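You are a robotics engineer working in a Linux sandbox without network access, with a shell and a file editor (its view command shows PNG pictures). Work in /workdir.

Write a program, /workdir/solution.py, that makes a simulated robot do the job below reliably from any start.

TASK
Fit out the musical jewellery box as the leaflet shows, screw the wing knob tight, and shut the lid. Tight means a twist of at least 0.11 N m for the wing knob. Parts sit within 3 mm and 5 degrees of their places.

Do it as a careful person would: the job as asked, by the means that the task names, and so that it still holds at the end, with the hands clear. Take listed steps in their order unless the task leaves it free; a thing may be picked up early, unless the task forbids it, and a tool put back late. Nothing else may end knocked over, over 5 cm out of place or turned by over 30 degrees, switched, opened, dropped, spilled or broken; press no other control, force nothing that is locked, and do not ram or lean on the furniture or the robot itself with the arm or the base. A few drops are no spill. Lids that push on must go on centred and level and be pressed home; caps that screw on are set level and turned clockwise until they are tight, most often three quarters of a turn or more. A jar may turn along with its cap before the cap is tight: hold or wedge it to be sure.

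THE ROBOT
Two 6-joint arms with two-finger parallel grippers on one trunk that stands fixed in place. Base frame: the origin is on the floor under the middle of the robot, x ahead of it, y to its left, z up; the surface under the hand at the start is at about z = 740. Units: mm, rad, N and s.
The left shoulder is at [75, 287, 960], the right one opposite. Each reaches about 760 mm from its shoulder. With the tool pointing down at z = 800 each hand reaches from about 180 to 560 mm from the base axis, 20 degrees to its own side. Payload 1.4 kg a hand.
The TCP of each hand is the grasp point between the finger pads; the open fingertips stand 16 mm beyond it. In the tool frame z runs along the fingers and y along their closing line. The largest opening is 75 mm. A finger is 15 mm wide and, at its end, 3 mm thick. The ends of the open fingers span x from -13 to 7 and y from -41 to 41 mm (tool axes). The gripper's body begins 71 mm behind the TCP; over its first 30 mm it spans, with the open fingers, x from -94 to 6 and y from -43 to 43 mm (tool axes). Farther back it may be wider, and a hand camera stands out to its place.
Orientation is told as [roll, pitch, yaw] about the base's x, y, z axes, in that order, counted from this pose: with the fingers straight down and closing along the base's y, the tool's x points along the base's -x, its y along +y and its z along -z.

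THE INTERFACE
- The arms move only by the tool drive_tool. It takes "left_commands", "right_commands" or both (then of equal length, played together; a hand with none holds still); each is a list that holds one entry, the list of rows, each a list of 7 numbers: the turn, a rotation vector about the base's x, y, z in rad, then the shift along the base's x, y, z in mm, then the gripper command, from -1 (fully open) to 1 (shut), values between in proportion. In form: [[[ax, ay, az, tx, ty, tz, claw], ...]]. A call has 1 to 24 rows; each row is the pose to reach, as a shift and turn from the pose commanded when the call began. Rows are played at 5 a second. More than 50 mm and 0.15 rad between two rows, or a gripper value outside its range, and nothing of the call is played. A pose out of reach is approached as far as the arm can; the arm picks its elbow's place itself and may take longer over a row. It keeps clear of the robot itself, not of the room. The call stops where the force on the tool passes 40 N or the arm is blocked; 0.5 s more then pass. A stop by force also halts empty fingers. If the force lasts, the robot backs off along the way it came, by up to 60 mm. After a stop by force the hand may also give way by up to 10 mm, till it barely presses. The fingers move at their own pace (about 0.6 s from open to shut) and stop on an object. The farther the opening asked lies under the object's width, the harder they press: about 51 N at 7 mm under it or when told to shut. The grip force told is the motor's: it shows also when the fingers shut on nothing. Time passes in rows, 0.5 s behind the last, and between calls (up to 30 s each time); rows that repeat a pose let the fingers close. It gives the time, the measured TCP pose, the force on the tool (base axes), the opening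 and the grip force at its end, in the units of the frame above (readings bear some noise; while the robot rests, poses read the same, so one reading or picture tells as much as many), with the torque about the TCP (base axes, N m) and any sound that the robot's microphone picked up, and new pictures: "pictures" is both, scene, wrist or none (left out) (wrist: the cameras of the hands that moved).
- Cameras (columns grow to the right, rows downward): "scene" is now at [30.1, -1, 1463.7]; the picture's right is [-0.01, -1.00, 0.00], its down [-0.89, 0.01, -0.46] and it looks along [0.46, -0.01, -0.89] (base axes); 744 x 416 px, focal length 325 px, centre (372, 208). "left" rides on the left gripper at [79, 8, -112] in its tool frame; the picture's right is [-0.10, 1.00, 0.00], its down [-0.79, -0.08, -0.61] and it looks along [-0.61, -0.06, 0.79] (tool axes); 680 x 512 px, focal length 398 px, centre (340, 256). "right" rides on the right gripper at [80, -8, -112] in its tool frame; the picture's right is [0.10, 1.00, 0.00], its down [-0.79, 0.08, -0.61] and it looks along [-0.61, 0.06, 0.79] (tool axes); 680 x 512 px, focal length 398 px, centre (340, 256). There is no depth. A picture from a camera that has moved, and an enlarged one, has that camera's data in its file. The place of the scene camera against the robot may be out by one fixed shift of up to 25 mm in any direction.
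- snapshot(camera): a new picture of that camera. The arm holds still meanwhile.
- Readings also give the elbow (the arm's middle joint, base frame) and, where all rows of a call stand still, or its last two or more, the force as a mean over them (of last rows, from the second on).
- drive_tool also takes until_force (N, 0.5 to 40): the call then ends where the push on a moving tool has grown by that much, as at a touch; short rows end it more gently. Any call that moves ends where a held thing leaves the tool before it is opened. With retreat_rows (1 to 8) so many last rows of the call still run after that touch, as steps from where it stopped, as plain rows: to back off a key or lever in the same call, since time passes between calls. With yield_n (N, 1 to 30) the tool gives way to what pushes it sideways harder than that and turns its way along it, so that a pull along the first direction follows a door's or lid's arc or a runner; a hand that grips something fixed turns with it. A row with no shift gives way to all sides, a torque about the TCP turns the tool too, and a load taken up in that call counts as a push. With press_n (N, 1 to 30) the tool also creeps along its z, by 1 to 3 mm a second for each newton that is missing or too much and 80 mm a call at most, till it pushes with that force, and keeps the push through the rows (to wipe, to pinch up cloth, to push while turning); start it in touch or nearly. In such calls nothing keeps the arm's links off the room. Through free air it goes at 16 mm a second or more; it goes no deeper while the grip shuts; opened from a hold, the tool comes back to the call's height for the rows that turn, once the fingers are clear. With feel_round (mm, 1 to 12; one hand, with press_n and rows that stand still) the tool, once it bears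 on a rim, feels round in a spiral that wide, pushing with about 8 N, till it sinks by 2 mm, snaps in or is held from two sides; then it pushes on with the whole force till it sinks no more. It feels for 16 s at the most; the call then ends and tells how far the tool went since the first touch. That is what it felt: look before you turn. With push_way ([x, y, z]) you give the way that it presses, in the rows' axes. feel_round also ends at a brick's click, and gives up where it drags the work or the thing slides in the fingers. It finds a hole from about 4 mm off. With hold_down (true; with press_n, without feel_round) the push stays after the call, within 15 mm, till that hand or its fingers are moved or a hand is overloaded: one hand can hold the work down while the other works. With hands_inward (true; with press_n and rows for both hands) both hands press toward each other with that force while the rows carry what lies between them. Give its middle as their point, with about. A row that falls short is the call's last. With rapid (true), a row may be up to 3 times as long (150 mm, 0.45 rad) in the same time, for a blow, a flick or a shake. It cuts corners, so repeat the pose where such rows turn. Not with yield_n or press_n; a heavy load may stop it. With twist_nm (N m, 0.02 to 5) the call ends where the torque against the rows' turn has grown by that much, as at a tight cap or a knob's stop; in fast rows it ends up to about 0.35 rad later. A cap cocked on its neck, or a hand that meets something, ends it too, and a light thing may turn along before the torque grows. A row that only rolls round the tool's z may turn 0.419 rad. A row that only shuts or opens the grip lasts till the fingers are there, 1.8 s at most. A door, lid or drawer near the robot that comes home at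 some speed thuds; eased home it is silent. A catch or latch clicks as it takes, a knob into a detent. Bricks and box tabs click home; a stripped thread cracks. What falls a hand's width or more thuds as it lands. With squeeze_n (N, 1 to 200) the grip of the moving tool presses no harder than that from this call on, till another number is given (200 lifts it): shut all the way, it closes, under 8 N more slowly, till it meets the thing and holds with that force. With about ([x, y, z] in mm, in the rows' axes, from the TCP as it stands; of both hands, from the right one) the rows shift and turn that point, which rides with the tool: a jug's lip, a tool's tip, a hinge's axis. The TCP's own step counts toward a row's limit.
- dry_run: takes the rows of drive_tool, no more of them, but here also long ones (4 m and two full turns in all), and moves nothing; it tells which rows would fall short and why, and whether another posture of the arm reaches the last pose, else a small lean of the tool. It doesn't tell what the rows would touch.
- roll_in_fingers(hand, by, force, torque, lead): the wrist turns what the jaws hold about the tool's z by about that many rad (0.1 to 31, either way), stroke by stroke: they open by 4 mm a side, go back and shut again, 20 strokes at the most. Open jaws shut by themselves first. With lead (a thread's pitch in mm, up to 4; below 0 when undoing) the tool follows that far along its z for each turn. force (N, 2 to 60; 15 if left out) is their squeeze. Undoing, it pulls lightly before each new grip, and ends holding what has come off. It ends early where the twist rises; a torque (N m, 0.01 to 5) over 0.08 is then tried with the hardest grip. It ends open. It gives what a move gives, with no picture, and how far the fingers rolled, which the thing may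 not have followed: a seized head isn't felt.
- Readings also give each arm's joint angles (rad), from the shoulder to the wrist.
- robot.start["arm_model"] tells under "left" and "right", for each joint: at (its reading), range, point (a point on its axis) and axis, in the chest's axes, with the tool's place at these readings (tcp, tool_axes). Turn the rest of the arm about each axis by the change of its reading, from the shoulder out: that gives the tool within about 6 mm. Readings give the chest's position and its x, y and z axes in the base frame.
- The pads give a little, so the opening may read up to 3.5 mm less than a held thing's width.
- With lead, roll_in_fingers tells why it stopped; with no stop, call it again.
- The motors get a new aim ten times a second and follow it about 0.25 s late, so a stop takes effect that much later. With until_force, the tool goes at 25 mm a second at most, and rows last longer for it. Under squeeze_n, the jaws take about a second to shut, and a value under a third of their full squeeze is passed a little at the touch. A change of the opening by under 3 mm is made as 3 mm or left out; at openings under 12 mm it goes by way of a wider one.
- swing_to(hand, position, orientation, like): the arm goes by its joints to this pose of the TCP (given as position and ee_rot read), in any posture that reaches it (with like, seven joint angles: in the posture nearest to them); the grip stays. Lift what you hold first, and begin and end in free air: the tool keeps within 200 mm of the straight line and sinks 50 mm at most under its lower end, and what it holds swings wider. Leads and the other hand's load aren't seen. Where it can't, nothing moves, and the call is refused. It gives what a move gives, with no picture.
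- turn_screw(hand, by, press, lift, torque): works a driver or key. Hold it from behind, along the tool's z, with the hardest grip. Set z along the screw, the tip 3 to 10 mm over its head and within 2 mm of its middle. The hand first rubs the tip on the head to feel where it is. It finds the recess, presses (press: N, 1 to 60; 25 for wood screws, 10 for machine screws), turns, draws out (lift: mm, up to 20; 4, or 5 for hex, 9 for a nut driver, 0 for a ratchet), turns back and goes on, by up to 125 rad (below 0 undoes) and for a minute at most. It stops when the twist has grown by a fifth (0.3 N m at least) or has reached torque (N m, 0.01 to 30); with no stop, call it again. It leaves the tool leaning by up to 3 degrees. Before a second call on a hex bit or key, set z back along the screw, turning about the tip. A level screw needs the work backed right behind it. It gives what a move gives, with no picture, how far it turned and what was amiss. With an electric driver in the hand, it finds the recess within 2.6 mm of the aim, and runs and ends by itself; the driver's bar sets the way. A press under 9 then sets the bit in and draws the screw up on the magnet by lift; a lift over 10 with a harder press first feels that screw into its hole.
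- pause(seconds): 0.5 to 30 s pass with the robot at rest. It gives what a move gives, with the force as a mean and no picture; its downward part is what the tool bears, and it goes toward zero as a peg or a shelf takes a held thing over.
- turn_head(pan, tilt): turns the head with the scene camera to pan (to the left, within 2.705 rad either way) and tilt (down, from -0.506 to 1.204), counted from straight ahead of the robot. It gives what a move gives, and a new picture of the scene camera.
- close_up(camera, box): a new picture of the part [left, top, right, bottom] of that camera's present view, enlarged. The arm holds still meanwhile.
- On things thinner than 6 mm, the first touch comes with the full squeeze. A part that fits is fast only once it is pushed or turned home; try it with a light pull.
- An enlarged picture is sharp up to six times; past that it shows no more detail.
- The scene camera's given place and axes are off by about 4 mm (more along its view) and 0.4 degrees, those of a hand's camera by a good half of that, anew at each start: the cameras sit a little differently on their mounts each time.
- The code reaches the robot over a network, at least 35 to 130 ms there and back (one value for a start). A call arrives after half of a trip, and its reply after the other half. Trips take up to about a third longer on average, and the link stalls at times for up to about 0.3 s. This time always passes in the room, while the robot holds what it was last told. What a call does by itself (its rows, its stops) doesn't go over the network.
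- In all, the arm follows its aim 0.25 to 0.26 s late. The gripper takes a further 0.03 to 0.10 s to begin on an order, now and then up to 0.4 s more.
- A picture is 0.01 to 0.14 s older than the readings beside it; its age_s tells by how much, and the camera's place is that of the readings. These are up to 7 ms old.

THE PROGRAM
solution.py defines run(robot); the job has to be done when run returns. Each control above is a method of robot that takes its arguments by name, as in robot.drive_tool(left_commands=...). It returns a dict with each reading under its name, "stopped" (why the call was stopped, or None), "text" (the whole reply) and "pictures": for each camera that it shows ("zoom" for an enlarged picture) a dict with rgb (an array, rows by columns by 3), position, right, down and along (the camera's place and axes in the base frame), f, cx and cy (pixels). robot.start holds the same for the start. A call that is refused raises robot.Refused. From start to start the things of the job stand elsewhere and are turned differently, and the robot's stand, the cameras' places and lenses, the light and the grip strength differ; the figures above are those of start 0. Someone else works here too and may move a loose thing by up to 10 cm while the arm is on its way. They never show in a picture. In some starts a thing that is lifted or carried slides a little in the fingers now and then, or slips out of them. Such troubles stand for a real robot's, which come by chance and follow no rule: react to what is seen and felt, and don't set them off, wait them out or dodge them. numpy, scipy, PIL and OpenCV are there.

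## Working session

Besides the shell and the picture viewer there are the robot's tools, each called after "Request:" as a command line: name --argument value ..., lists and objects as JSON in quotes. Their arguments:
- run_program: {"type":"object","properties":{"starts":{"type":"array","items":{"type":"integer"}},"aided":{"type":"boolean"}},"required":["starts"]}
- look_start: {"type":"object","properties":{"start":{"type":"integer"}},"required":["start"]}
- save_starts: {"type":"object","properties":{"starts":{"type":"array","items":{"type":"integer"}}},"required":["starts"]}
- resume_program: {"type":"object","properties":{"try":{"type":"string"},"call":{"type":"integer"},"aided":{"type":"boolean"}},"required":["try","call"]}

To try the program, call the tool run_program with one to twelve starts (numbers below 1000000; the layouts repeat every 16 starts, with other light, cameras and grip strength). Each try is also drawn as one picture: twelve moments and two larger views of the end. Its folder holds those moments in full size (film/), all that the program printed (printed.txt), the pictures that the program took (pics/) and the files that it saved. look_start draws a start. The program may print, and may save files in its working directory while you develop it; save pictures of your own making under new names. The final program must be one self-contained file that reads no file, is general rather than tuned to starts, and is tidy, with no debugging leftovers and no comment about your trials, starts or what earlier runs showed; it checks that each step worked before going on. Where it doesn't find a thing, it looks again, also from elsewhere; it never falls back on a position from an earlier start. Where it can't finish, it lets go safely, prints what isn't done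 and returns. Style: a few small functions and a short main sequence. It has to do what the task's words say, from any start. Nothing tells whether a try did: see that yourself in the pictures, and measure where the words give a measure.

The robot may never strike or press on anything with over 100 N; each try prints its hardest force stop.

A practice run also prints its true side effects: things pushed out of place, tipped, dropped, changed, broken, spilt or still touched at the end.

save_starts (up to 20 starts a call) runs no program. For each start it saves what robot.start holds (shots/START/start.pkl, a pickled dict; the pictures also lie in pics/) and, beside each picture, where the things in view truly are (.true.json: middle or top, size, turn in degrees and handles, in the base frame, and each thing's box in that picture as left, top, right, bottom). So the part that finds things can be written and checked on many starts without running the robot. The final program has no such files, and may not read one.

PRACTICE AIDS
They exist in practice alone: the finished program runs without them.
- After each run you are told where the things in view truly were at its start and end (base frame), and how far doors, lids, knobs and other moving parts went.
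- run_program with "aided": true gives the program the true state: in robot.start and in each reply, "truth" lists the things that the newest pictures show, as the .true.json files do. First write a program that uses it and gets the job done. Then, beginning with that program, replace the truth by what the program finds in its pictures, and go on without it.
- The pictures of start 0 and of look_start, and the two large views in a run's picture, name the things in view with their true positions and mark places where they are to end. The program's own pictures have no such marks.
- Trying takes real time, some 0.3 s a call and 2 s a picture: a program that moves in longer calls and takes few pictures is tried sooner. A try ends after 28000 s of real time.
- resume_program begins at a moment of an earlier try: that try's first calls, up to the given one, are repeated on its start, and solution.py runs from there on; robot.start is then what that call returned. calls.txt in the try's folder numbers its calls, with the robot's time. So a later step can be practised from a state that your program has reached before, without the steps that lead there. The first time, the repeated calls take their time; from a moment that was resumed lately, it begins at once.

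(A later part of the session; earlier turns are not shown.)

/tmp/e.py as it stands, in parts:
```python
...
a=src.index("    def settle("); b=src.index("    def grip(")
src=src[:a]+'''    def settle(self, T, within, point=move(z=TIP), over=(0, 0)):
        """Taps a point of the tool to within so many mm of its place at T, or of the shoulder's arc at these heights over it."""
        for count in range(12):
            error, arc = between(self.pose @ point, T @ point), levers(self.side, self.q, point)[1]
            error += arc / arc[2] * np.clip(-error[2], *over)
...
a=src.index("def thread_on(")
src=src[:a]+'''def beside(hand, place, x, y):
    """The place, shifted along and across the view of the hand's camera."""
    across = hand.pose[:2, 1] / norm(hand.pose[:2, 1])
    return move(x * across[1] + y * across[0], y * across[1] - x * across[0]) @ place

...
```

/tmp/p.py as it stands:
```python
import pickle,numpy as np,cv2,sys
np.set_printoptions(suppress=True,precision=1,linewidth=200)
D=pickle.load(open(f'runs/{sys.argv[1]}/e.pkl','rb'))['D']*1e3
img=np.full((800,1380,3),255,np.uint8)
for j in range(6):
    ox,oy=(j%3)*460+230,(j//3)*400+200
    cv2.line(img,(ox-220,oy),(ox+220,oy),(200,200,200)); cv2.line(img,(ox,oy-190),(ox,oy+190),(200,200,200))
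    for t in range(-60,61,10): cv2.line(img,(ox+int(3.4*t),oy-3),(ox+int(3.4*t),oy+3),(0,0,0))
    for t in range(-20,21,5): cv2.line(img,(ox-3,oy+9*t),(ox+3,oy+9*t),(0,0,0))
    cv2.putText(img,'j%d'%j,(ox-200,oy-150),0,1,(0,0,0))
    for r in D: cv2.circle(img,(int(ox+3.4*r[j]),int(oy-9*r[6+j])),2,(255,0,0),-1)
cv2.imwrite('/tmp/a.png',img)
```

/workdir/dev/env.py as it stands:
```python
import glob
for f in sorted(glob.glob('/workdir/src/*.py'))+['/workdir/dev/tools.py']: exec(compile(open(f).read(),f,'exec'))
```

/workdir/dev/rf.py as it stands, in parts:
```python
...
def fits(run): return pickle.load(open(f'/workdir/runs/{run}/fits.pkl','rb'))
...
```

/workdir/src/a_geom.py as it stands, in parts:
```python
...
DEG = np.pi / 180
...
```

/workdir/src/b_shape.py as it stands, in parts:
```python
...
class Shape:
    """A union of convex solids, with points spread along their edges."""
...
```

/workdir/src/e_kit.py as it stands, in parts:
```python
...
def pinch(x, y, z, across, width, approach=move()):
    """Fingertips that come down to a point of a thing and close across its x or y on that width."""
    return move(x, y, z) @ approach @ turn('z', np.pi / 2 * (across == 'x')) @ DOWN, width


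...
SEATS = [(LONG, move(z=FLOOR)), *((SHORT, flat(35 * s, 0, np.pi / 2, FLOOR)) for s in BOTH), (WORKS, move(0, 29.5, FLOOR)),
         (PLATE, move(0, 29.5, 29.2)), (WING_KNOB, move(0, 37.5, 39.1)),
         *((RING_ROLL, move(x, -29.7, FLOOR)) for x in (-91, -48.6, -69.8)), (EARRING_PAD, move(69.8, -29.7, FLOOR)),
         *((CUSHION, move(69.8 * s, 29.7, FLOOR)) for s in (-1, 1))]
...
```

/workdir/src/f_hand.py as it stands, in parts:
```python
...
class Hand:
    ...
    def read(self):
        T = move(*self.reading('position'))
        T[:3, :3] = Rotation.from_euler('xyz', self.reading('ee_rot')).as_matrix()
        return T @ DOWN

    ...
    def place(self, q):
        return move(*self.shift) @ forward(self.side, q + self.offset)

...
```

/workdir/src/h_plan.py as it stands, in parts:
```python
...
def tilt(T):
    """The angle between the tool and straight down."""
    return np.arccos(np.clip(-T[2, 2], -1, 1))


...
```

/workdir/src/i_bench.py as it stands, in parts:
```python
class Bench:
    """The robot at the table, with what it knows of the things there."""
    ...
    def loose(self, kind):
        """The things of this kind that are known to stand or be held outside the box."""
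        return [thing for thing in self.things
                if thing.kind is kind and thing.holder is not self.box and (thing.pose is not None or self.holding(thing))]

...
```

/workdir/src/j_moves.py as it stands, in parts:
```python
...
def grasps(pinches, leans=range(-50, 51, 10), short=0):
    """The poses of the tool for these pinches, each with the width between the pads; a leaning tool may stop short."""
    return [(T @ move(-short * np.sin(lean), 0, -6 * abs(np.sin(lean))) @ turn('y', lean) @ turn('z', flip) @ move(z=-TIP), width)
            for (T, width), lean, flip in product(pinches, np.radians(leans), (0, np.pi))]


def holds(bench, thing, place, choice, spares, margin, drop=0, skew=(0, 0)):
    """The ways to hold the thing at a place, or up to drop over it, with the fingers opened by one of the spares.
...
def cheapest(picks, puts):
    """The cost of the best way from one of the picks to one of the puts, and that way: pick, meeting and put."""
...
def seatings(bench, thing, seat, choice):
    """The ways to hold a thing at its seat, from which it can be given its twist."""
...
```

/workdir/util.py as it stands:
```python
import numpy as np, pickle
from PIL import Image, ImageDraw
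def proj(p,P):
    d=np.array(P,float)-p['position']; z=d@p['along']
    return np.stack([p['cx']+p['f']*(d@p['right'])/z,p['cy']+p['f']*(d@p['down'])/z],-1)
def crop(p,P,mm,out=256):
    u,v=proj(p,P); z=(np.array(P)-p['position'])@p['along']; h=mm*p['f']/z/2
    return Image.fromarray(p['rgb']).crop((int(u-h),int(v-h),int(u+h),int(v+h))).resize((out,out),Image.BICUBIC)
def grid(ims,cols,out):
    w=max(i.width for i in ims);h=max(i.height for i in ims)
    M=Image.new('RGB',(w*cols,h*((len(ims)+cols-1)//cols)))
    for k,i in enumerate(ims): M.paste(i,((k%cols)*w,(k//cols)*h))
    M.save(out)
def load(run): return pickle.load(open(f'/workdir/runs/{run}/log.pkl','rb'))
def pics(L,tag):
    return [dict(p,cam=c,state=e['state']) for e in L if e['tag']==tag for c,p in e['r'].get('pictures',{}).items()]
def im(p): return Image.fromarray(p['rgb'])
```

```bash
cd /workdir && cat > /tmp/k.py <<'E'
import pickle,numpy as np
L=pickle.load(open('runs/042_start43/log.pkl','rb'))
prev=None
for i,l in enumerate(L):
    if i<440 or i>812: continue
    t=l['r'].get('truth'); t=t['things'] if isinstance(t,dict) else t
    for x in t or []:
        if x['name']=='wing knob':
            print(i,x['yaw'],None if prev is None else (prev-x['yaw'])%360,x['foot_top_z'],x['centre'],end=' | '); prev=x['yaw']
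            print()
for i in range(480,500):
    r=L[i]['r']; print(i,L[i]['name'],len(L[i]['kw'].get('right_commands',[[]])[0]),r.get('right_finger_gap'),r.get('right_finger_force'),r.get('right_position'),r.get('right_ee_rot'))
E
python3 /tmp/k.py; cat dev/fg.py dev/p.py dev/fake.py
```

```text
440 148.0 None [779.0, 804.0] [540.0, -49.0, 791.0] | 
441 148.0 0.0 [779.0, 804.0] [540.0, -49.0, 791.0] | 
442 149.0 359.0 [779.0, 804.0] [539.0, -49.0, 791.0] | 
443 149.0 0.0 [779.0, 804.0] [539.0, -49.0, 791.0] | 
444 149.0 0.0 [779.0, 804.0] [539.0, -49.0, 791.0] | 
445 149.0 0.0 [779.0, 804.0] [539.0, -49.0, 791.0] | 
446 149.0 0.0 [779.0, 804.0] [539.0, -49.0, 791.0] | 
447 149.0 0.0 [779.0, 804.0] [539.0, -49.0, 791.0] | 
448 149.0 0.0 [779.0, 804.0] [539.0, -49.0, 791.0] | 
449 149.0 0.0 [779.0, 804.0] [539.0, -49.0, 791.0] | 
450 149.0 0.0 [779.0, 804.0] [539.0, -49.0, 791.0] | 
451 149.0 0.0 [779.0, 804.0] [539.0, -49.0, 791.0] | 
452 149.0 0.0 [779.0, 804.0] [539.0, -49.0, 791.0] | 
453 149.0 0.0 [779.0, 804.0] [539.0, -49.0, 791.0] | 
454 149.0 0.0 [779.0, 804.0] [539.0, -49.0, 791.0] | 
455 149.0 0.0 [779.0, 804.0] [539.0, -49.0, 791.0] | 
456 149.0 0.0 [779.0, 804.0] [539.0, -49.0, 791.0] | 
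457 149.0 0.0 [779.0, 804.0] [539.0, -49.0, 791.0] | 
458 149.0 0.0 [779.0, 804.0] [540.0, -48.0, 791.0] | 
459 145.0 4.0 [779.0, 804.0] [540.0, -47.0, 791.0] | 
460 130.0 15.0 [778.0, 805.0] [541.0, -48.0, 792.0] | 
461 120.0 10.0 [778.0, 805.0] [543.0, -48.0, 792.0] | 
462 111.0 9.0 [778.0, 806.0] [543.0, -48.0, 792.0] | 
463 111.0 0.0 [778.0, 805.0] [541.0, -48.0, 792.0] | 
464 111.0 0.0 [778.0, 804.0] [540.0, -48.0, 791.0] | 
465 111.0 0.0 [778.0, 804.0] [540.0, -48.0, 791.0] | 
466 111.0 0.0 [778.0, 804.0] [540.0, -48.0, 791.0] | 
467 109.0 2.0 [778.0, 804.0] [540.0, -48.0, 791.0] | 
468 109.0 0.0 [778.0, 804.0] [540.0, -48.0, 791.0] | 
469 109.0 0.0 [778.0, 804.0] [540.0, -48.0, 791.0] | 
470 109.0 0.0 [778.0, 804.0] [540.0, -48.0, 791.0] | 
471 118.0 351.0 [778.0, 804.0] [540.0, -48.0, 791.0] | 
472 118.0 0.0 [778.0, 804.0] [540.0, -48.0, 791.0] | 
473 117.0 1.0 [778.0, 804.0] [540.0, -48.0, 791.0] | 
474 110.0 7.0 [778.0, 804.0] [540.0, -48.0, 791.0] | 
475 90.0 20.0 [778.0, 804.0] [540.0, -48.0, 791.0] | 
476 88.0 2.0 [778.0, 804.0] [540.0, -48.0, 791.0] | 
477 67.0 21.0 [778.0, 804.0] [540.0, -48.0, 791.0] | 
478 45.0 22.0 [778.0, 804.0] [540.0, -47.0, 791.0] | 
479 23.0 22.0 [778.0, 804.0] [540.0, -47.0, 791.0] | 
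480 23.0 0.0 [778.0, 804.0] [540.0, -47.0, 791.0] | 
481 23.0 0.0 [778.0, 804.0] [540.0, -47.0, 791.0] | 
482 24.0 359.0 [778.0, 804.0] [540.0, -47.0, 791.0] | 
483 24.0 0.0 [778.0, 804.0] [540.0, -47.0, 791.0] | 
484 24.0 0.0 [778.0, 804.0] [540.0, -47.0, 791.0] | 
485 24.0 0.0 [779.0, 805.0] [539.0, -48.0, 792.0] | 
486 24.0 0.0 [779.0, 805.0] [539.0, -48.0, 792.0] | 
487 -36.0 60.0 [778.0, 804.0] [540.0, -47.0, 791.0] | 
488 -52.0 16.0 [778.0, 804.0] [540.0, -47.0, 791.0] | 
489 -71.0 19.0 [778.0, 804.0] [540.0, -47.0, 791.0] | 
490 -91.0 20.0 [778.0, 804.0] [540.0, -47.0, 791.0] | 
491 -98.0 7.0 [778.0, 803.0] [540.0, -47.0, 791.0] | 
492 -117.0 19.0 [778.0, 804.0] [540.0, -47.0, 791.0] | 
493 -139.0 22.0 [778.0, 803.0] [540.0, -47.0, 791.0] | 
494 -161.0 22.0 [778.0, 803.0] [540.0, -47.0, 791.0] | 
495 -161.0 0.0 [778.0, 803.0] [540.0, -47.0, 791.0] | 
496 -161.0 0.0 [778.0, 803.0] [540.0, -47.0, 791.0] | 
497 -160.0 359.0 [778.0, 803.0] [540.0, -47.0, 791.0] | 
498 -160.0 0.0 [778.0, 803.0] [540.0, -47.0, 791.0] | 
499 -160.0 0.0 [778.0, 803.0] [540.0, -47.0, 791.0] | 
500 170.0 30.0 [778.0, 805.0] [542.0, -48.0, 791.0] | 
501 151.0 19.0 [778.0, 803.0] [540.0, -47.0, 791.0] | 
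502 130.0 21.0 [778.0, 804.0] [540.0, -47.0, 791.0] | 
503 109.0 21.0 [778.0, 803.0] [540.0, -47.0, 790.0] | 
504 88.0 21.0 [778.0, 803.0] [540.0, -47.0, 790.0] | 
505 82.0 6.0 [778.0, 803.0] [540.0, -47.0, 790.0] | 
506 63.0 19.0 [778.0, 803.0] [540.0, -47.0, 790.0] | 
507 41.0 22.0 [777.0, 803.0] [540.0, -47.0, 790.0] | 
508 20.0 21.0 [777.0, 803.0] [540.0, -47.0, 790.0] | 
509 19.0 1.0 [777.0, 803.0] [540.0, -47.0, 790.0] | 
510 19.0 0.0 [777.0, 803.0] [540.0, -47.0, 790.0] | 
511 21.0 358.0 [777.0, 803.0] [540.0, -47.0, 790.0] | 
512 21.0 0.0 [777.0, 803.0] [540.0, -47.0, 790.0] | 
513 21.0 0.0 [777.0, 803.0] [540.0, -47.0, 790.0] | 
514 -11.0 32.0 [777.0, 803.0] [540.0, -48.0, 790.0] | 
515 -15.0 4.0 [777.0, 803.0] [540.0, -47.0, 790.0] | 
516 -27.0 12.0 [778.0, 803.0] [540.0, -47.0, 790.0] | 
517 -47.0 20.0 [777.0, 804.0] [541.0, -48.0, 791.0] | 
518 -59.0 12.0 [777.0, 804.0] [542.0, -48.0, 791.0] | 
519 -66.0 7.0 [777.0, 803.0] [540.0, -47.0, 790.0] | 
520 -66.0 0.0 [777.0, 803.0] [540.0, -47.0, 790.0] | 
521 -66.0 0.0 [777.0, 803.0] [540.0, -47.0, 790.0] | 
522 -67.0 1.0 [777.0, 803.0] [540.0, -47.0, 790.0] | 
523 -67.0 0.0 [777.0, 803.0] [540.0, -47.0, 790.0] | 
524 -70.0 3.0 [777.0, 803.0] [540.0, -47.0, 790.0] | 
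525 -70.0 0.0 [777.0, 803.0] [540.0, -47.0, 790.0] | 
526 -70.0 0.0 [777.0, 803.0] [540.0, -47.0, 790.0] | 
527 -70.0 0.0 [777.0, 803.0] [540.0, -47.0, 790.0] | 
528 -60.0 350.0 [777.0, 803.0] [539.0, -48.0, 790.0] | 
529 -59.0 359.0 [777.0, 803.0] [540.0, -48.0, 790.0] | 
530 -60.0 1.0 [777.0, 803.0] [540.0, -47.0, 790.0] | 
531 -70.0 10.0 [777.0, 803.0] [540.0, -47.0, 790.0] | 
532 -91.0 21.0 [777.0, 803.0] [540.0, -47.0, 790.0] | 
533 -96.0 5.0 [777.0, 803.0] [540.0, -47.0, 790.0] | 
534 -117.0 21.0 [777.0, 803.0] [540.0, -47.0, 790.0] | 
535 -139.0 22.0 [777.0, 803.0] [540.0, -47.0, 790.0] | 
536 -160.0 21.0 [777.0, 803.0] [540.0, -47.0, 790.0] | 
537 -161.0 1.0 [777.0, 803.0] [540.0, -47.0, 790.0] | 
538 -161.0 0.0 [777.0, 803.0] [540.0, -47.0, 790.0] | 
539 -159.0 358.0 [777.0, 803.0] [540.0, -47.0, 790.0] | 
540 -159.0 0.0 [777.0, 803.0] [540.0, -47.0, 790.0] | 
541 -159.0 0.0 [777.0, 803.0] [540.0, -47.0, 790.0] | 
542 165.0 36.0 [777.0, 802.0] [540.0, -47.0, 790.0] | 
543 165.0 0.0 [777.0, 803.0] [540.0, -47.0, 790.0] | 
544 148.0 17.0 [777.0, 803.0] [540.0, -46.0, 790.0] | 
545 130.0 18.0 [777.0, 803.0] [541.0, -47.0, 790.0] | 
546 119.0 11.0 [777.0, 804.0] [542.0, -47.0, 790.0] | 
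547 113.0 6.0 [777.0, 802.0] [540.0, -47.0, 790.0] | 
548 113.0 0.0 [777.0, 802.0] [540.0, -47.0, 790.0] | 
549 113.0 0.0 [777.0, 802.0] [540.0, -47.0, 790.0] | 
550 113.0 0.0 [777.0, 802.0] [540.0, -47.0, 790.0] | 
551 113.0 0.0 [777.0, 802.0] [540.0, -47.0, 790.0] | 
552 112.0 1.0 [777.0, 802.0] [540.0, -47.0, 790.0] | 
553 112.0 0.0 [777.0, 802.0] [540.0, -47.0, 790.0] | 
554 112.0 0.0 [777.0, 802.0] [540.0, -47.0, 790.0] | 
555 112.0 0.0 [777.0, 802.0] [540.0, -47.0, 790.0] | 
556 126.0 346.0 [777.0, 802.0] [539.0, -48.0, 790.0] | 
557 125.0 1.0 [777.0, 802.0] [540.0, -47.0, 790.0] | 
558 125.0 0.0 [777.0, 802.0] [540.0, -47.0, 790.0] | 
559 110.0 15.0 [777.0, 802.0] [540.0, -47.0, 790.0] | 
560 89.0 21.0 [777.0, 802.0] [540.0, -47.0, 790.0] | 
561 81.0 8.0 [777.0, 802.0] [540.0, -47.0, 790.0] | 
562 60.0 21.0 [777.0, 802.0] [540.0, -47.0, 789.0] | 
563 38.0 22.0 [777.0, 802.0] [540.0, -47.0, 789.0] | 
564 17.0 21.0 [777.0, 802.0] [540.0, -47.0, 789.0] | 
565 16.0 1.0 [777.0, 802.0] [540.0, -47.0, 789.0] | 
566 16.0 0.0 [777.0, 802.0] [540.0, -47.0, 789.0] | 
567 17.0 359.0 [777.0, 802.0] [540.0, -47.0, 789.0] | 
568 17.0 0.0 [777.0, 802.0] [540.0, -47.0, 789.0] | 
569 17.0 0.0 [777.0, 802.0] [540.0, -47.0, 789.0] | 
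570 -41.0 58.0 [777.0, 802.0] [540.0, -48.0, 789.0] | 
571 -41.0 0.0 [777.0, 802.0] [541.0, -47.0, 789.0] | 
572 -48.0 7.0 [777.0, 802.0] [540.0, -47.0, 789.0] | 
573 -70.0 22.0 [776.0, 802.0] [540.0, -47.0, 789.0] | 
574 -91.0 21.0 [776.0, 802.0] [540.0, -47.0, 789.0] | 
575 -107.0 16.0 [776.0, 802.0] [540.0, -47.0, 789.0] | 
576 -126.0 19.0 [776.0, 802.0] [540.0, -47.0, 789.0] | 
577 -147.0 21.0 [776.0, 802.0] [540.0, -47.0, 789.0] | 
578 -170.0 23.0 [776.0, 802.0] [540.0, -47.0, 789.0] | 
579 -170.0 0.0 [776.0, 802.0] [540.0, -47.0, 789.0] | 
580 -170.0 0.0 [776.0, 802.0] [540.0, -47.0, 789.0] | 
581 -169.0 359.0 [776.0, 802.0] [540.0, -47.0, 789.0] | 
582 -169.0 0.0 [776.0, 802.0] [540.0, -47.0, 789.0] | 
583 -169.0 0.0 [776.0, 802.0] [540.0, -47.0, 789.0] | 
584 168.0 23.0 [776.0, 802.0] [540.0, -48.0, 789.0] | 
585 167.0 1.0 [776.0, 802.0] [540.0, -47.0, 789.0] | 
586 160.0 7.0 [777.0, 803.0] [540.0, -46.0, 790.0] | 
587 156.0 4.0 [777.0, 803.0] [540.0, -46.0, 790.0] | 
588 156.0 0.0 [777.0, 803.0] [540.0, -46.0, 790.0] | 
589 157.0 359.0 [777.0, 803.0] [541.0, -45.0, 790.0] | 
590 155.0 2.0 [777.0, 803.0] [541.0, -46.0, 790.0] | 
591 156.0 359.0 [776.0, 802.0] [541.0, -47.0, 789.0] | 
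592 138.0 18.0 [776.0, 802.0] [541.0, -47.0, 789.0] | 
593 138.0 0.0 [776.0, 802.0] [541.0, -47.0, 789.0] | 
594 136.0 2.0 [776.0, 802.0] [542.0, -46.0, 789.0] | 
595 135.0 1.0 [776.0, 802.0] [540.0, -47.0, 789.0] | 
596 135.0 0.0 [776.0, 802.0] [540.0, -47.0, 789.0] | 
597 135.0 0.0 [776.0, 802.0] [540.0, -47.0, 789.0] | 
598 135.0 0.0 [776.0, 802.0] [540.0, -47.0, 789.0] | 
599 135.0 0.0 [776.0, 802.0] [540.0, -47.0, 789.0] | 
600 135.0 0.0 [776.0, 802.0] [541.0, -46.0, 789.0] | 
601 133.0 2.0 [776.0, 802.0] [541.0, -46.0, 789.0] | 
602 104.0 29.0 [776.0, 802.0] [541.0, -46.0, 789.0] | 
603 87.0 17.0 [776.0, 802.0] [541.0, -46.0, 789.0] | 
604 70.0 17.0 [776.0, 801.0] [541.0, -46.0, 789.0] | 
605 49.0 21.0 [776.0, 801.0] [541.0, -46.0, 789.0] | 
606 28.0 21.0 [776.0, 801.0] [541.0, -46.0, 789.0] | 
607 5.0 23.0 [776.0, 801.0] [541.0, -46.0, 789.0] | 
608 4.0 1.0 [776.0, 801.0] [541.0, -46.0, 789.0] | 
609 4.0 0.0 [776.0, 801.0] [541.0, -46.0, 789.0] | 
610 5.0 359.0 [776.0, 801.0] [540.0, -46.0, 789.0] | 
611 5.0 0.0 [776.0, 801.0] [540.0, -46.0, 789.0] | 
612 5.0 0.0 [776.0, 801.0] [540.0, -46.0, 789.0] | 
613 -14.0 19.0 [776.0, 801.0] [541.0, -46.0, 789.0] | 
614 -16.0 2.0 [776.0, 801.0] [541.0, -46.0, 789.0] | 
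615 -32.0 16.0 [776.0, 801.0] [541.0, -46.0, 788.0] | 
616 -48.0 16.0 [776.0, 801.0] [541.0, -46.0, 789.0] | 
617 -59.0 11.0 [776.0, 802.0] [542.0, -46.0, 789.0] | 
618 -64.0 5.0 [776.0, 801.0] [541.0, -46.0, 788.0] | 
619 -64.0 0.0 [776.0, 801.0] [541.0, -46.0, 788.0] | 
620 -64.0 0.0 [776.0, 801.0] [541.0, -46.0, 788.0] | 
621 -64.0 0.0 [776.0, 801.0] [541.0, -46.0, 788.0] | 
622 -64.0 0.0 [776.0, 801.0] [541.0, -46.0, 788.0] | 
623 -64.0 0.0 [776.0, 801.0] [541.0, -46.0, 788.0] | 
624 -64.0 0.0 [776.0, 801.0] [541.0, -46.0, 788.0] | 
625 -64.0 0.0 [776.0, 801.0] [541.0, -46.0, 788.0] | 
626 -64.0 0.0 [776.0, 801.0] [541.0, -46.0, 788.0] | 
627 -58.0 354.0 [776.0, 801.0] [540.0, -47.0, 788.0] | 
628 -58.0 0.0 [776.0, 801.0] [541.0, -47.0, 788.0] | 
629 -59.0 1.0 [776.0, 801.0] [541.0, -46.0, 788.0] | 
630 -71.0 12.0 [776.0, 801.0] [541.0, -46.0, 788.0] | 
631 -93.0 22.0 [776.0, 801.0] [541.0, -46.0, 788.0] | 
632 -114.0 21.0 [776.0, 801.0] [541.0, -46.0, 788.0] | 
633 -134.0 20.0 [775.0, 801.0] [541.0, -46.0, 788.0] | 
634 -155.0 21.0 [775.0, 801.0] [541.0, -46.0, 788.0] | 
635 -178.0 23.0 [775.0, 801.0] [541.0, -46.0, 788.0] | 
636 -179.0 1.0 [775.0, 801.0] [541.0, -46.0, 788.0] | 
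637 -179.0 0.0 [775.0, 801.0] [541.0, -46.0, 788.0] | 
638 -178.0 359.0 [775.0, 801.0] [541.0, -46.0, 788.0] | 
639 -178.0 0.0 [775.0, 801.0] [541.0, -46.0, 788.0] | 
640 -178.0 0.0 [775.0, 801.0] [541.0, -46.0, 788.0] | 
641 168.0 14.0 [775.0, 801.0] [541.0, -47.0, 788.0] | 
642 165.0 3.0 [775.0, 801.0] [541.0, -46.0, 788.0] | 
643 156.0 9.0 [775.0, 801.0] [541.0, -46.0, 788.0] | 
644 140.0 16.0 [775.0, 801.0] [541.0, -46.0, 788.0] | 
645 127.0 13.0 [775.0, 802.0] [542.0, -46.0, 788.0] | 
646 118.0 9.0 [775.0, 803.0] [544.0, -46.0, 789.0] | 
647 101.0 17.0 [775.0, 801.0] [542.0, -46.0, 788.0] | 
648 82.0 19.0 [775.0, 801.0] [541.0, -46.0, 788.0] | 
649 74.0 8.0 [775.0, 801.0] [541.0, -46.0, 788.0] | 
650 73.0 1.0 [775.0, 801.0] [541.0, -46.0, 788.0] | 
651 73.0 0.0 [775.0, 801.0] [541.0, -46.0, 788.0] | 
652 74.0 359.0 [775.0, 801.0] [541.0, -46.0, 788.0] | 
653 74.0 0.0 [775.0, 801.0] [541.0, -46.0, 788.0] | 
654 74.0 0.0 [775.0, 801.0] [541.0, -46.0, 788.0] | 
655 139.0 295.0 [775.0, 801.0] [541.0, -46.0, 788.0] | 
656 139.0 0.0 [775.0, 801.0] [541.0, -46.0, 788.0] | 
657 132.0 7.0 [775.0, 801.0] [541.0, -46.0, 788.0] | 
658 110.0 22.0 [775.0, 801.0] [541.0, -46.0, 788.0] | 
659 89.0 21.0 [775.0, 801.0] [541.0, -46.0, 788.0] | 
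660 80.0 9.0 [775.0, 801.0] [541.0, -46.0, 788.0] | 
661 59.0 21.0 [775.0, 801.0] [541.0, -46.0, 788.0] | 
662 37.0 22.0 [775.0, 801.0] [541.0, -46.0, 788.0] | 
663 15.0 22.0 [775.0, 801.0] [541.0, -46.0, 788.0] | 
664 15.0 0.0 [775.0, 801.0] [541.0, -46.0, 788.0] | 
665 15.0 0.0 [775.0, 801.0] [541.0, -46.0, 788.0] | 
666 16.0 359.0 [775.0, 801.0] [541.0, -46.0, 788.0] | 
667 16.0 0.0 [775.0, 801.0] [541.0, -46.0, 788.0] | 
668 16.0 0.0 [775.0, 801.0] [541.0, -46.0, 788.0] | 
669 -11.0 27.0 [775.0, 800.0] [541.0, -46.0, 788.0] | 
670 -15.0 4.0 [775.0, 801.0] [541.0, -46.0, 788.0] | 
671 -25.0 10.0 [775.0, 801.0] [541.0, -45.0, 788.0] | 
672 -41.0 16.0 [775.0, 801.0] [541.0, -46.0, 788.0] | 
673 -54.0 13.0 [775.0, 801.0] [542.0, -46.0, 788.0] | 
674 -66.0 12.0 [775.0, 802.0] [543.0, -46.0, 788.0] | 
675 -69.0 3.0 [775.0, 802.0] [543.0, -46.0, 788.0] | 
676 -68.0 359.0 [775.0, 800.0] [541.0, -46.0, 788.0] | 
677 -68.0 0.0 [775.0, 800.0] [541.0, -46.0, 788.0] | 
678 -68.0 0.0 [775.0, 800.0] [541.0, -46.0, 788.0] | 
679 -69.0 1.0 [775.0, 800.0] [541.0, -46.0, 788.0] | 
680 -69.0 0.0 [775.0, 800.0] [541.0, -46.0, 788.0] | 
681 -69.0 0.0 [775.0, 800.0] [541.0, -46.0, 788.0] | 
682 -69.0 0.0 [775.0, 800.0] [541.0, -46.0, 788.0] | 
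683 -59.0 350.0 [775.0, 800.0] [540.0, -47.0, 788.0] | 
684 -58.0 359.0 [775.0, 800.0] [541.0, -47.0, 788.0] | 
685 -59.0 1.0 [775.0, 800.0] [541.0, -46.0, 788.0] | 
686 -69.0 10.0 [775.0, 800.0] [541.0, -46.0, 788.0] | 
687 -91.0 22.0 [775.0, 800.0] [541.0, -46.0, 788.0] | 
688 -97.0 6.0 [775.0, 800.0] [541.0, -46.0, 788.0] | 
689 -114.0 17.0 [775.0, 800.0] [541.0, -46.0, 788.0] | 
690 -137.0 23.0 [775.0, 800.0] [541.0, -46.0, 787.0] | 
691 -158.0 21.0 [775.0, 800.0] [541.0, -46.0, 787.0] | 
692 -158.0 0.0 [775.0, 800.0] [541.0, -46.0, 787.0] | 
693 -158.0 0.0 [775.0, 800.0] [541.0, -46.0, 787.0] | 
694 -154.0 356.0 [775.0, 800.0] [541.0, -46.0, 787.0] | 
695 -154.0 0.0 [775.0, 800.0] [541.0, -46.0, 787.0] | 
696 -154.0 0.0 [775.0, 800.0] [541.0, -46.0, 787.0] | 
697 -155.0 1.0 [775.0, 802.0] [541.0, -47.0, 788.0] | 
698 -155.0 0.0 [775.0, 802.0] [541.0, -47.0, 788.0] | 
699 156.0 49.0 [775.0, 800.0] [541.0, -46.0, 787.0] | 
700 157.0 359.0 [775.0, 800.0] [541.0, -46.0, 787.0] | 
701 142.0 15.0 [775.0, 800.0] [542.0, -45.0, 788.0] | 
702 130.0 12.0 [774.0, 801.0] [542.0, -46.0, 788.0] | 
703 114.0 16.0 [774.0, 801.0] [544.0, -46.0, 788.0] | 
704 110.0 4.0 [774.0, 801.0] [544.0, -46.0, 788.0] | 
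705 110.0 0.0 [774.0, 800.0] [542.0, -46.0, 787.0] | 
706 110.0 0.0 [774.0, 800.0] [541.0, -46.0, 787.0] | 
707 110.0 0.0 [774.0, 800.0] [541.0, -46.0, 787.0] | 
708 110.0 0.0 [774.0, 800.0] [541.0, -46.0, 787.0] | 
709 110.0 0.0 [774.0, 800.0] [541.0, -46.0, 787.0] | 
710 110.0 0.0 [774.0, 800.0] [541.0, -46.0, 787.0] | 
711 110.0 0.0 [774.0, 800.0] [541.0, -46.0, 787.0] | 
712 119.0 351.0 [774.0, 800.0] [541.0, -47.0, 787.0] | 
713 118.0 1.0 [774.0, 800.0] [542.0, -46.0, 787.0] | 
714 118.0 0.0 [774.0, 800.0] [542.0, -46.0, 787.0] | 
715 111.0 7.0 [774.0, 800.0] [541.0, -46.0, 787.0] | 
716 90.0 21.0 [774.0, 800.0] [541.0, -46.0, 787.0] | 
717 83.0 7.0 [774.0, 800.0] [541.0, -46.0, 787.0] | 
718 63.0 20.0 [774.0, 800.0] [541.0, -46.0, 787.0] | 
719 41.0 22.0 [774.0, 800.0] [541.0, -46.0, 787.0] | 
720 20.0 21.0 [774.0, 800.0] [541.0, -46.0, 787.0] | 
721 20.0 0.0 [774.0, 800.0] [541.0, -46.0, 787.0] | 
722 20.0 0.0 [774.0, 800.0] [541.0, -46.0, 787.0] | 
723 21.0 359.0 [774.0, 800.0] [541.0, -46.0, 787.0] | 
724 21.0 0.0 [774.0, 800.0] [541.0, -46.0, 787.0] | 
725 21.0 0.0 [774.0, 800.0] [541.0, -46.0, 787.0] | 
726 -20.0 41.0 [774.0, 800.0] [541.0, -46.0, 787.0] | 
727 -20.0 0.0 [774.0, 800.0] [541.0, -46.0, 787.0] | 
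728 -23.0 3.0 [774.0, 800.0] [541.0, -45.0, 787.0] | 
729 -40.0 17.0 [774.0, 800.0] [542.0, -45.0, 787.0] | 
730 -50.0 10.0 [774.0, 801.0] [543.0, -45.0, 788.0] | 
731 -60.0 10.0 [774.0, 802.0] [545.0, -46.0, 788.0] | 
732 -69.0 9.0 [774.0, 802.0] [545.0, -46.0, 788.0] | 
733 -91.0 22.0 [774.0, 801.0] [545.0, -46.0, 788.0] | 
734 -102.0 11.0 [774.0, 801.0] [545.0, -46.0, 788.0] | 
735 -102.0 0.0 [774.0, 801.0] [544.0, -46.0, 788.0] | 
736 -107.0 5.0 [774.0, 799.0] [541.0, -46.0, 787.0] | 
737 -106.0 359.0 [774.0, 799.0] [541.0, -47.0, 787.0] | 
738 -106.0 0.0 [774.0, 799.0] [541.0, -47.0, 787.0] | 
739 -106.0 0.0 [774.0, 799.0] [541.0, -47.0, 787.0] | 
740 -106.0 0.0 [775.0, 801.0] [541.0, -46.0, 788.0] | 
741 -106.0 0.0 [775.0, 801.0] [541.0, -46.0, 788.0] | 
742 -60.0 314.0 [774.0, 800.0] [541.0, -47.0, 787.0] | 
743 -61.0 1.0 [774.0, 800.0] [542.0, -46.0, 787.0] | 
744 -61.0 0.0 [774.0, 800.0] [542.0, -46.0, 787.0] | 
745 -62.0 1.0 [774.0, 800.0] [542.0, -46.0, 787.0] | 
746 -62.0 0.0 [774.0, 800.0] [542.0, -46.0, 787.0] | 
747 -63.0 1.0 [774.0, 800.0] [542.0, -46.0, 787.0] | 
748 -63.0 0.0 [774.0, 800.0] [542.0, -46.0, 787.0] | 
749 -64.0 1.0 [774.0, 800.0] [542.0, -46.0, 787.0] | 
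750 -64.0 0.0 [774.0, 800.0] [542.0, -46.0, 787.0] | 
751 -64.0 0.0 [774.0, 800.0] [542.0, -46.0, 787.0] | 
752 -64.0 0.0 [774.0, 800.0] [542.0, -46.0, 787.0] | 
753 -64.0 0.0 [774.0, 800.0] [542.0, -46.0, 787.0] | 
754 -64.0 0.0 [774.0, 800.0] [542.0, -46.0, 787.0] | 
755 -64.0 0.0 [774.0, 800.0] [542.0, -46.0, 787.0] | 
756 -64.0 0.0 [774.0, 800.0] [542.0, -46.0, 787.0] | 
757 -64.0 0.0 [774.0, 800.0] [542.0, -46.0, 787.0] | 
758 -64.0 0.0 [774.0, 800.0] [542.0, -46.0, 787.0] | 
759 -64.0 0.0 [774.0, 800.0] [542.0, -46.0, 787.0] | 
760 -64.0 0.0 [774.0, 800.0] [542.0, -46.0, 787.0] | 
761 -64.0 0.0 [774.0, 800.0] [542.0, -46.0, 787.0] | 
762 -64.0 0.0 [774.0, 800.0] [542.0, -46.0, 787.0] | 
763 -64.0 0.0 [774.0, 800.0] [542.0, -46.0, 787.0] | 
764 -64.0 0.0 [774.0, 800.0] [542.0, -46.0, 787.0] | 
765 -64.0 0.0 [774.0, 800.0] [542.0, -46.0, 787.0] | 
766 -64.0 0.0 [774.0, 800.0] [542.0, -46.0, 787.0] | 
767 -60.0 356.0 [774.0, 800.0] [542.0, -46.0, 787.0] | 
768 -60.0 0.0 [774.0, 800.0] [542.0, -46.0, 787.0] | 
769 -60.0 0.0 [774.0, 800.0] [542.0, -46.0, 787.0] | 
770 -60.0 0.0 [774.0, 800.0] [542.0, -46.0, 787.0] | 
771 -60.0 0.0 [774.0, 800.0] [542.0, -46.0, 787.0] | 
772 -60.0 0.0 [774.0, 800.0] [542.0, -46.0, 787.0] | 
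773 -55.0 355.0 [774.0, 800.0] [541.0, -47.0, 787.0] | 
774 -55.0 0.0 [774.0, 800.0] [541.0, -46.0, 787.0] | 
775 -55.0 0.0 [774.0, 800.0] [542.0, -46.0, 787.0] | 
776 -70.0 15.0 [774.0, 800.0] [542.0, -46.0, 787.0] | 
777 -90.0 20.0 [774.0, 800.0] [541.0, -46.0, 787.0] | 
778 -96.0 6.0 [774.0, 800.0] [541.0, -46.0, 787.0] | 
779 -116.0 20.0 [774.0, 799.0] [541.0, -46.0, 787.0] | 
780 -123.0 7.0 [774.0, 799.0] [541.0, -46.0, 787.0] | 
781 -124.0 1.0 [774.0, 799.0] [541.0, -46.0, 787.0] | 
782 -124.0 0.0 [774.0, 799.0] [541.0, -46.0, 787.0] | 
783 -124.0 0.0 [774.0, 799.0] [541.0, -46.0, 787.0] | 
784 -121.0 357.0 [774.0, 799.0] [541.0, -47.0, 787.0] | 
785 -121.0 0.0 [774.0, 799.0] [541.0, -47.0, 787.0] | 
786 -121.0 0.0 [774.0, 799.0] [541.0, -47.0, 787.0] | 
787 -121.0 0.0 [775.0, 800.0] [541.0, -46.0, 788.0] | 
788 -121.0 0.0 [775.0, 800.0] [541.0, -46.0, 788.0] | 
789 -121.0 0.0 [774.0, 801.0] [544.0, -46.0, 787.0] | 
790 -121.0 0.0 [774.0, 799.0] [542.0, -46.0, 787.0] | 
791 -121.0 0.0 [774.0, 799.0] [542.0, -46.0, 787.0] | 
792 -121.0 0.0 [774.0, 799.0] [542.0, -46.0, 787.0] | 
793 -121.0 0.0 [774.0, 799.0] [542.0, -46.0, 787.0] | 
794 -125.0 4.0 [774.0, 799.0] [542.0, -46.0, 787.0] | 
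795 -133.0 8.0 [774.0, 799.0] [541.0, -45.0, 787.0] | 
796 -137.0 4.0 [774.0, 799.0] [541.0, -45.0, 787.0] | 
797 -137.0 0.0 [774.0, 799.0] [541.0, -45.0, 787.0] | 
798 -137.0 0.0 [774.0, 799.0] [541.0, -45.0, 787.0] | 
799 -135.0 358.0 [774.0, 799.0] [541.0, -47.0, 787.0] | 
800 -135.0 0.0 [774.0, 799.0] [541.0, -47.0, 787.0] | 
801 -135.0 0.0 [774.0, 799.0] [541.0, -47.0, 787.0] | 
802 -135.0 0.0 [774.0, 800.0] [541.0, -46.0, 787.0] | 
803 -135.0 0.0 [774.0, 800.0] [541.0, -46.0, 787.0] | 
804 -154.0 19.0 [776.0, 803.0] [542.0, -49.0, 790.0] | 
805 -154.0 0.0 [776.0, 803.0] [542.0, -49.0, 790.0] | 
806 -153.0 359.0 [774.0, 799.0] [540.0, -46.0, 787.0] | 
807 -153.0 0.0 [774.0, 799.0] [540.0, -46.0, 787.0] | 
808 -153.0 0.0 [774.0, 799.0] [540.0, -46.0, 787.0] | 
809 -153.0 0.0 [774.0, 799.0] [540.0, -46.0, 787.0] | 
810 -153.0 0.0 [774.0, 799.0] [540.0, -46.0, 787.0] | 
811 -153.0 0.0 [774.0, 799.0] [540.0, -46.0, 787.0] | 
812 -153.0 0.0 [774.0, 799.0] [540.0, -46.0, 787.0] | 
480 drive_tool 1 17.0 0.9 [539.0, -47.2, 820.6] [0.36, -0.133, -0.78]
481 drive_tool 1 50.0 0.1 [539.0, -47.4, 820.5] [0.36, -0.133, -0.78]
482 drive_tool 24 50.0 0.1 [535.0, -50.9, 809.2] [-0.342, 0.113, 2.341]
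483 snapshot 0 None None None None
484 drive_tool 5 50.0 0.1 [534.1, -44.0, 811.7] [-0.348, 0.117, 2.365]
485 drive_tool 1 30.8 59.1 [535.7, -41.9, 813.7] [-0.358, 0.119, 2.367]
486 drive_tool 1 30.8 58.7 [535.6, -41.9, 813.7] [-0.358, 0.119, 2.367]
487 drive_tool 5 18.0 0.1 [534.5, -44.4, 817.8] [-0.369, -0.026, 1.993]
488 drive_tool 4 17.0 0.0 [534.4, -43.1, 819.9] [-0.337, -0.166, 1.63]
489 drive_tool 4 17.0 0.9 [534.5, -42.7, 819.8] [-0.256, -0.276, 1.26]
490 drive_tool 4 17.0 0.0 [535.5, -41.1, 821.6] [-0.131, -0.363, 0.85]
491 drive_tool 4 17.0 0.7 [538.6, -41.2, 822.8] [0.019, -0.393, 0.44]
492 drive_tool 4 17.0 0.3 [541.1, -42.3, 822.1] [0.173, -0.354, 0.014]
493 drive_tool 4 17.0 0.3 [541.5, -44.2, 821.0] [0.295, -0.267, -0.391]
494 drive_tool 4 17.0 0.6 [541.1, -45.8, 820.3] [0.368, -0.141, -0.771]
495 drive_tool 1 17.0 0.7 [541.1, -46.2, 820.0] [0.367, -0.14, -0.777]
496 drive_tool 1 50.0 0.1 [541.4, -46.5, 819.9] [0.367, -0.142, -0.777]
497 drive_tool 24 50.0 0.1 [533.9, -48.1, 807.3] [-0.339, 0.115, 2.351]
498 snapshot 0 None None None None
499 drive_tool 4 50.0 0.1 [533.1, -45.0, 807.9] [-0.34, 0.113, 2.37]
import sys,glob
sys.path.insert(0,'/workdir')
from util import *
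run=sys.argv[1]; fs=sorted(glob.glob(f'/workdir/runs/{run}/fit*.jpg'),key=lambda f:int(f.split('_')[-1][:-4]))
w=int(sys.argv[2]); sel=[f for f in fs if any(int(f.split('/fit')[-1][:3])==int(a) for a in sys.argv[3:])] if len(sys.argv)>3 else fs
ims=[]
for f in sel:
    i=Image.open(f).resize((w,w*512//680),Image.LANCZOS); ImageDraw.Draw(i).text((3,3),f.split('/')[-1],fill=(255,255,0)); ims.append(i)
grid(ims,min(len(ims),1400//w),'/tmp/a.png')
exec(open('/workdir/dev/fake.py').read())
for s in map(int,sys.argv[1:]):
    b=fake(s); out=[]; t0=time.time()
    for kind,seat in SEATS:
        th=[t for t in b.things if t.kind is kind and t.holder is not b.box and t.pose is not None]
        if not th: continue
        th=min(th,key=lambda t:norm((t.pose-b.box.pose)[:2,3])); o=kind.name.split()[-1][:3]
        for k in range(3):
            try: pick,meet,put=way_for(b,th,seat)
            except Trouble as t: o+=' FAIL(%s)'%type(t).__name__[:3]; break
            f=lambda h:'%s%d'%(h.hand.side[0].upper(),round(tilt(h.place@h.grasp)/DEG))
            o+=' '+f(pick)+('>'+f(put) if meet is not None else '')+('' if put.place[2,3]>742 else '~')+('*' if pick.gap<min(75,pick.width+13) else '')
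            th.pose=put.place
            if put.place[2,3]>742: o+='^%d'%put.rise if put.rise else ''; break
        th.slot=seat; th.holder=b.box; th.pose=b.box.pose@seat; out.append(o)
    print(s,'|'.join(out),'%.0fs'%(time.time()-t0),flush=True)
exec(open('/workdir/dev/env.py').read())
from types import SimpleNamespace as NS
def fake(s):
    b=Bench(NS(start=pickle.load(open('/workdir/shots/0/start.pkl','rb')))); poses,b.ground=pickle.load(open(f'/workdir/dev/surveyed{s}.pkl','rb'))
    for t,p in zip(b.things,poses): t.pose=p
    if s==8: b.things[-1].pose=flat(202,126,12*DEG)@WING_KNOB.rests[0]@move(z=-13)
    return b
```

```bash
cd /workdir && python3 - <<'E'
import glob,sys
sys.path.insert(0,'/workdir')
from util import *
import pickle,cv2,numpy as np
ims=[]
for run,ns in (('042_start36',(317,320,343,346)),('042_start43',(391,438))):
    F=pickle.load(open(f'runs/{run}/fits.pkl','rb'))
    for k,f in enumerate(F):
        if f['n'] in ns and len(f['solids'])==5:
            i=Image.open(f'runs/{run}/fit{f["n"]:03d}_{k}.jpg').crop((230,180,450,400)).resize((440,440),Image.LANCZOS); ImageDraw.Draw(i).text((3,3),f'{run} {f["n"]} {f["out"][1]:.2f}',fill=(255,255,0)); ims.append(i)
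grid(ims,3,'/tmp/a.png')
E
```

```text
(no output)
```

View /tmp/a.png

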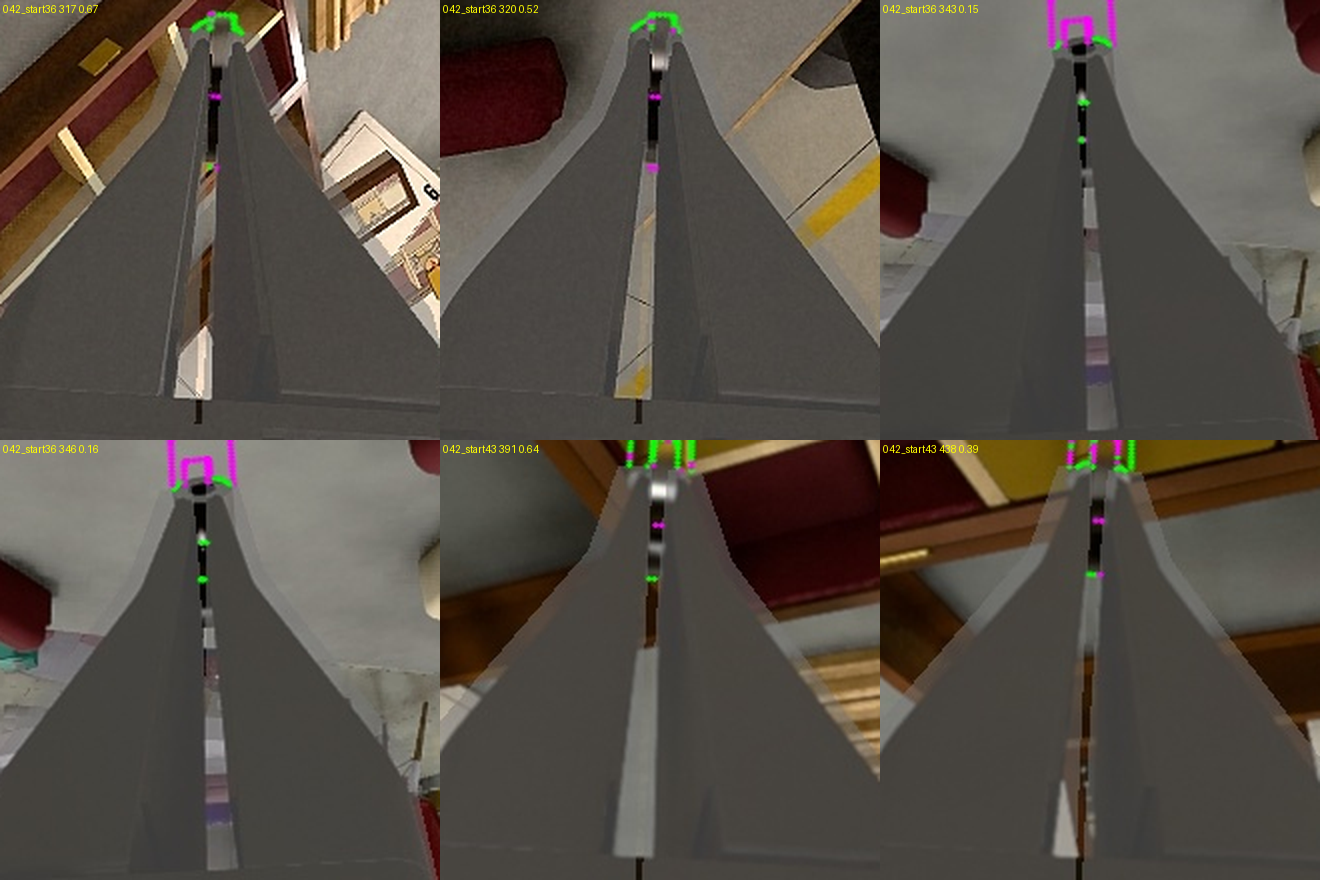

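```bash
cd /workdir && cat dev/env.py dev/blob.py; cat > dev/ckb.py <<'E'
exec(open('/workdir/dev/env.py').read())
from types import SimpleNamespace as NS
def from_ck(run,tag):
    c=pickle.load(open(f'/workdir/runs/{run}/ck.pkl','rb'))[str(tag)]; L=pickle.load(open(f'/workdir/runs/{run}/log.pkl','rb'))
    b=Bench(NS(start=pickle.load(open('/workdir/shots/0/start.pkl','rb')))); b.rise,b.ground=c['rise'],c['ground']
    b.link.state=[l['r'] for l in L[:c['n']] if 'left_position' in l['r']][-1]
    for t,d in zip(b.things,c['things']): vars(t).update(d); t.holder=None if d['holder'] is None else b.things[d['holder']]
    for h,d in zip(b.hands,c['hands']): vars(h).update(d); h.load=None if d['load'] is None else b.things[d['load']]; h.form=d['form'] and Shape(*d['form'])
    return b
E
cat > /tmp/k.py <<'E'
exec(open('/workdir/dev/ckb.py').read())
b=from_ck('042_start38',2); kind,seat=SEATS[2]; th=b.loose(kind)[0]; ch=grasps(kind.pinches)
f=lambda h:(h.hand.side[0],[g[0] is h.grasp for g in ch].index(True),round(tilt(h.place@h.grasp)/DEG),round(float(h.cost),1))
print([f(h) for h in holds(b,th,th.pose,ch,(20,13,8),3)]); print([f(h) for h in seatings(b,th,seat,ch)])
print([ (h.offset/DEG).round(1) for h in b.hands],[h.shift for h in b.hands])
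E
python3 /tmp/k.py
```

```text
import glob
for f in sorted(glob.glob('/workdir/src/*.py'))+['/workdir/dev/tools.py']: exec(compile(open(f).read(),f,'exec'))
import sys,pickle,zlib,base64
c=pickle.load(open(f'/workdir/runs/{sys.argv[1]}/ck.pkl','rb'))[sys.argv[2]]
open('/workdir/dev/_blob.py','w').write('FIRST=%s\n'%sys.argv[2]+'BLOB=%r\n'%base64.b64encode(zlib.compress(pickle.dumps(c))).decode()); print('call',c['n'])
[('l', 0, 50, 2.4), ('l', 2, 40, 1.6), ('l', 4, 30, 1.0), ('l', 6, 20, 0.6), ('l', 8, 10, 0.3), ('l', 10, 0, 0.2), ('l', 12, 10, 0.4), ('l', 14, 20, 1.4), ('l', 30, 10, 0.3), ('l', 32, 0, 0.2), ('l', 34, 10, 0.3), ('l', 36, 20, 0.7), ('l', 38, 30, 3.3), ('r', 0, 50, 3.7), ('r', 5, 30, 4.1)]
[('l', 19, 40, 5.5), ('l', 24, 40, 5.5), ('l', 21, 50, 7.4), ('l', 22, 50, 7.4), ('r', 14, 20, 9.2), ('r', 29, 20, 9.2), ('r', 19, 40, 9.8), ('r', 24, 40, 9.8)]
[array([ 0. ,  0. ,  0. , -0.7,  0.4, -1.8]), array([ 0. ,  0. ,  0. , -0.8, -0.6, -0.2])] [array([ 5.53,  8.39, -2.31]), array([5.56, 7.63, 0.55])]
```

```bash
cd /workdir && cat > /tmp/k.py <<'E'
exec(open('/workdir/dev/ckb.py').read())
b=from_ck('042_start38',2); kind,seat=SEATS[2]; th=b.loose(kind)[0]
for x in (-42,-35,-27,-18,18,27,35,42):
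  for z in (12,16):
    ch=grasps([pinch(x,0,z,'y',5.1)],range(-60,61,5))
    picks=list(holds(b,th,th.pose,ch,(20,13,8),3)); puts=seatings(b,th,seat,ch)
    c,w=cheapest(picks,puts)
    print(x,z,len(picks),len(puts),round(c,1),w and [(h.hand.side,round(tilt(h.place@h.grasp)/DEG)) for h in w[::2]])
E
python3 /tmp/k.py
```

```text
-42 12 9 7 inf None
-42 16 9 11 inf None
-35 12 9 11 inf None
-35 16 9 15 inf None
-27 12 10 10 inf None
-27 16 10 16 inf None
-18 12 10 10 inf None
-18 16 10 11 inf None
18 12 19 10 inf None
18 16 19 11 15.6 [('left', 40), ('left', 40)]
27 12 20 10 9.5 [('left', 45), ('left', 45)]
27 16 20 16 9.6 [('left', 45), ('left', 45)]
35 12 20 11 10.3 [('left', 50), ('left', 50)]
35 16 19 15 10.3 [('left', 50), ('left', 50)]
42 12 18 7 10.5 [('left', 50), ('left', 50)]
42 16 18 11 9.4 [('right', 35), ('right', 35)]
```

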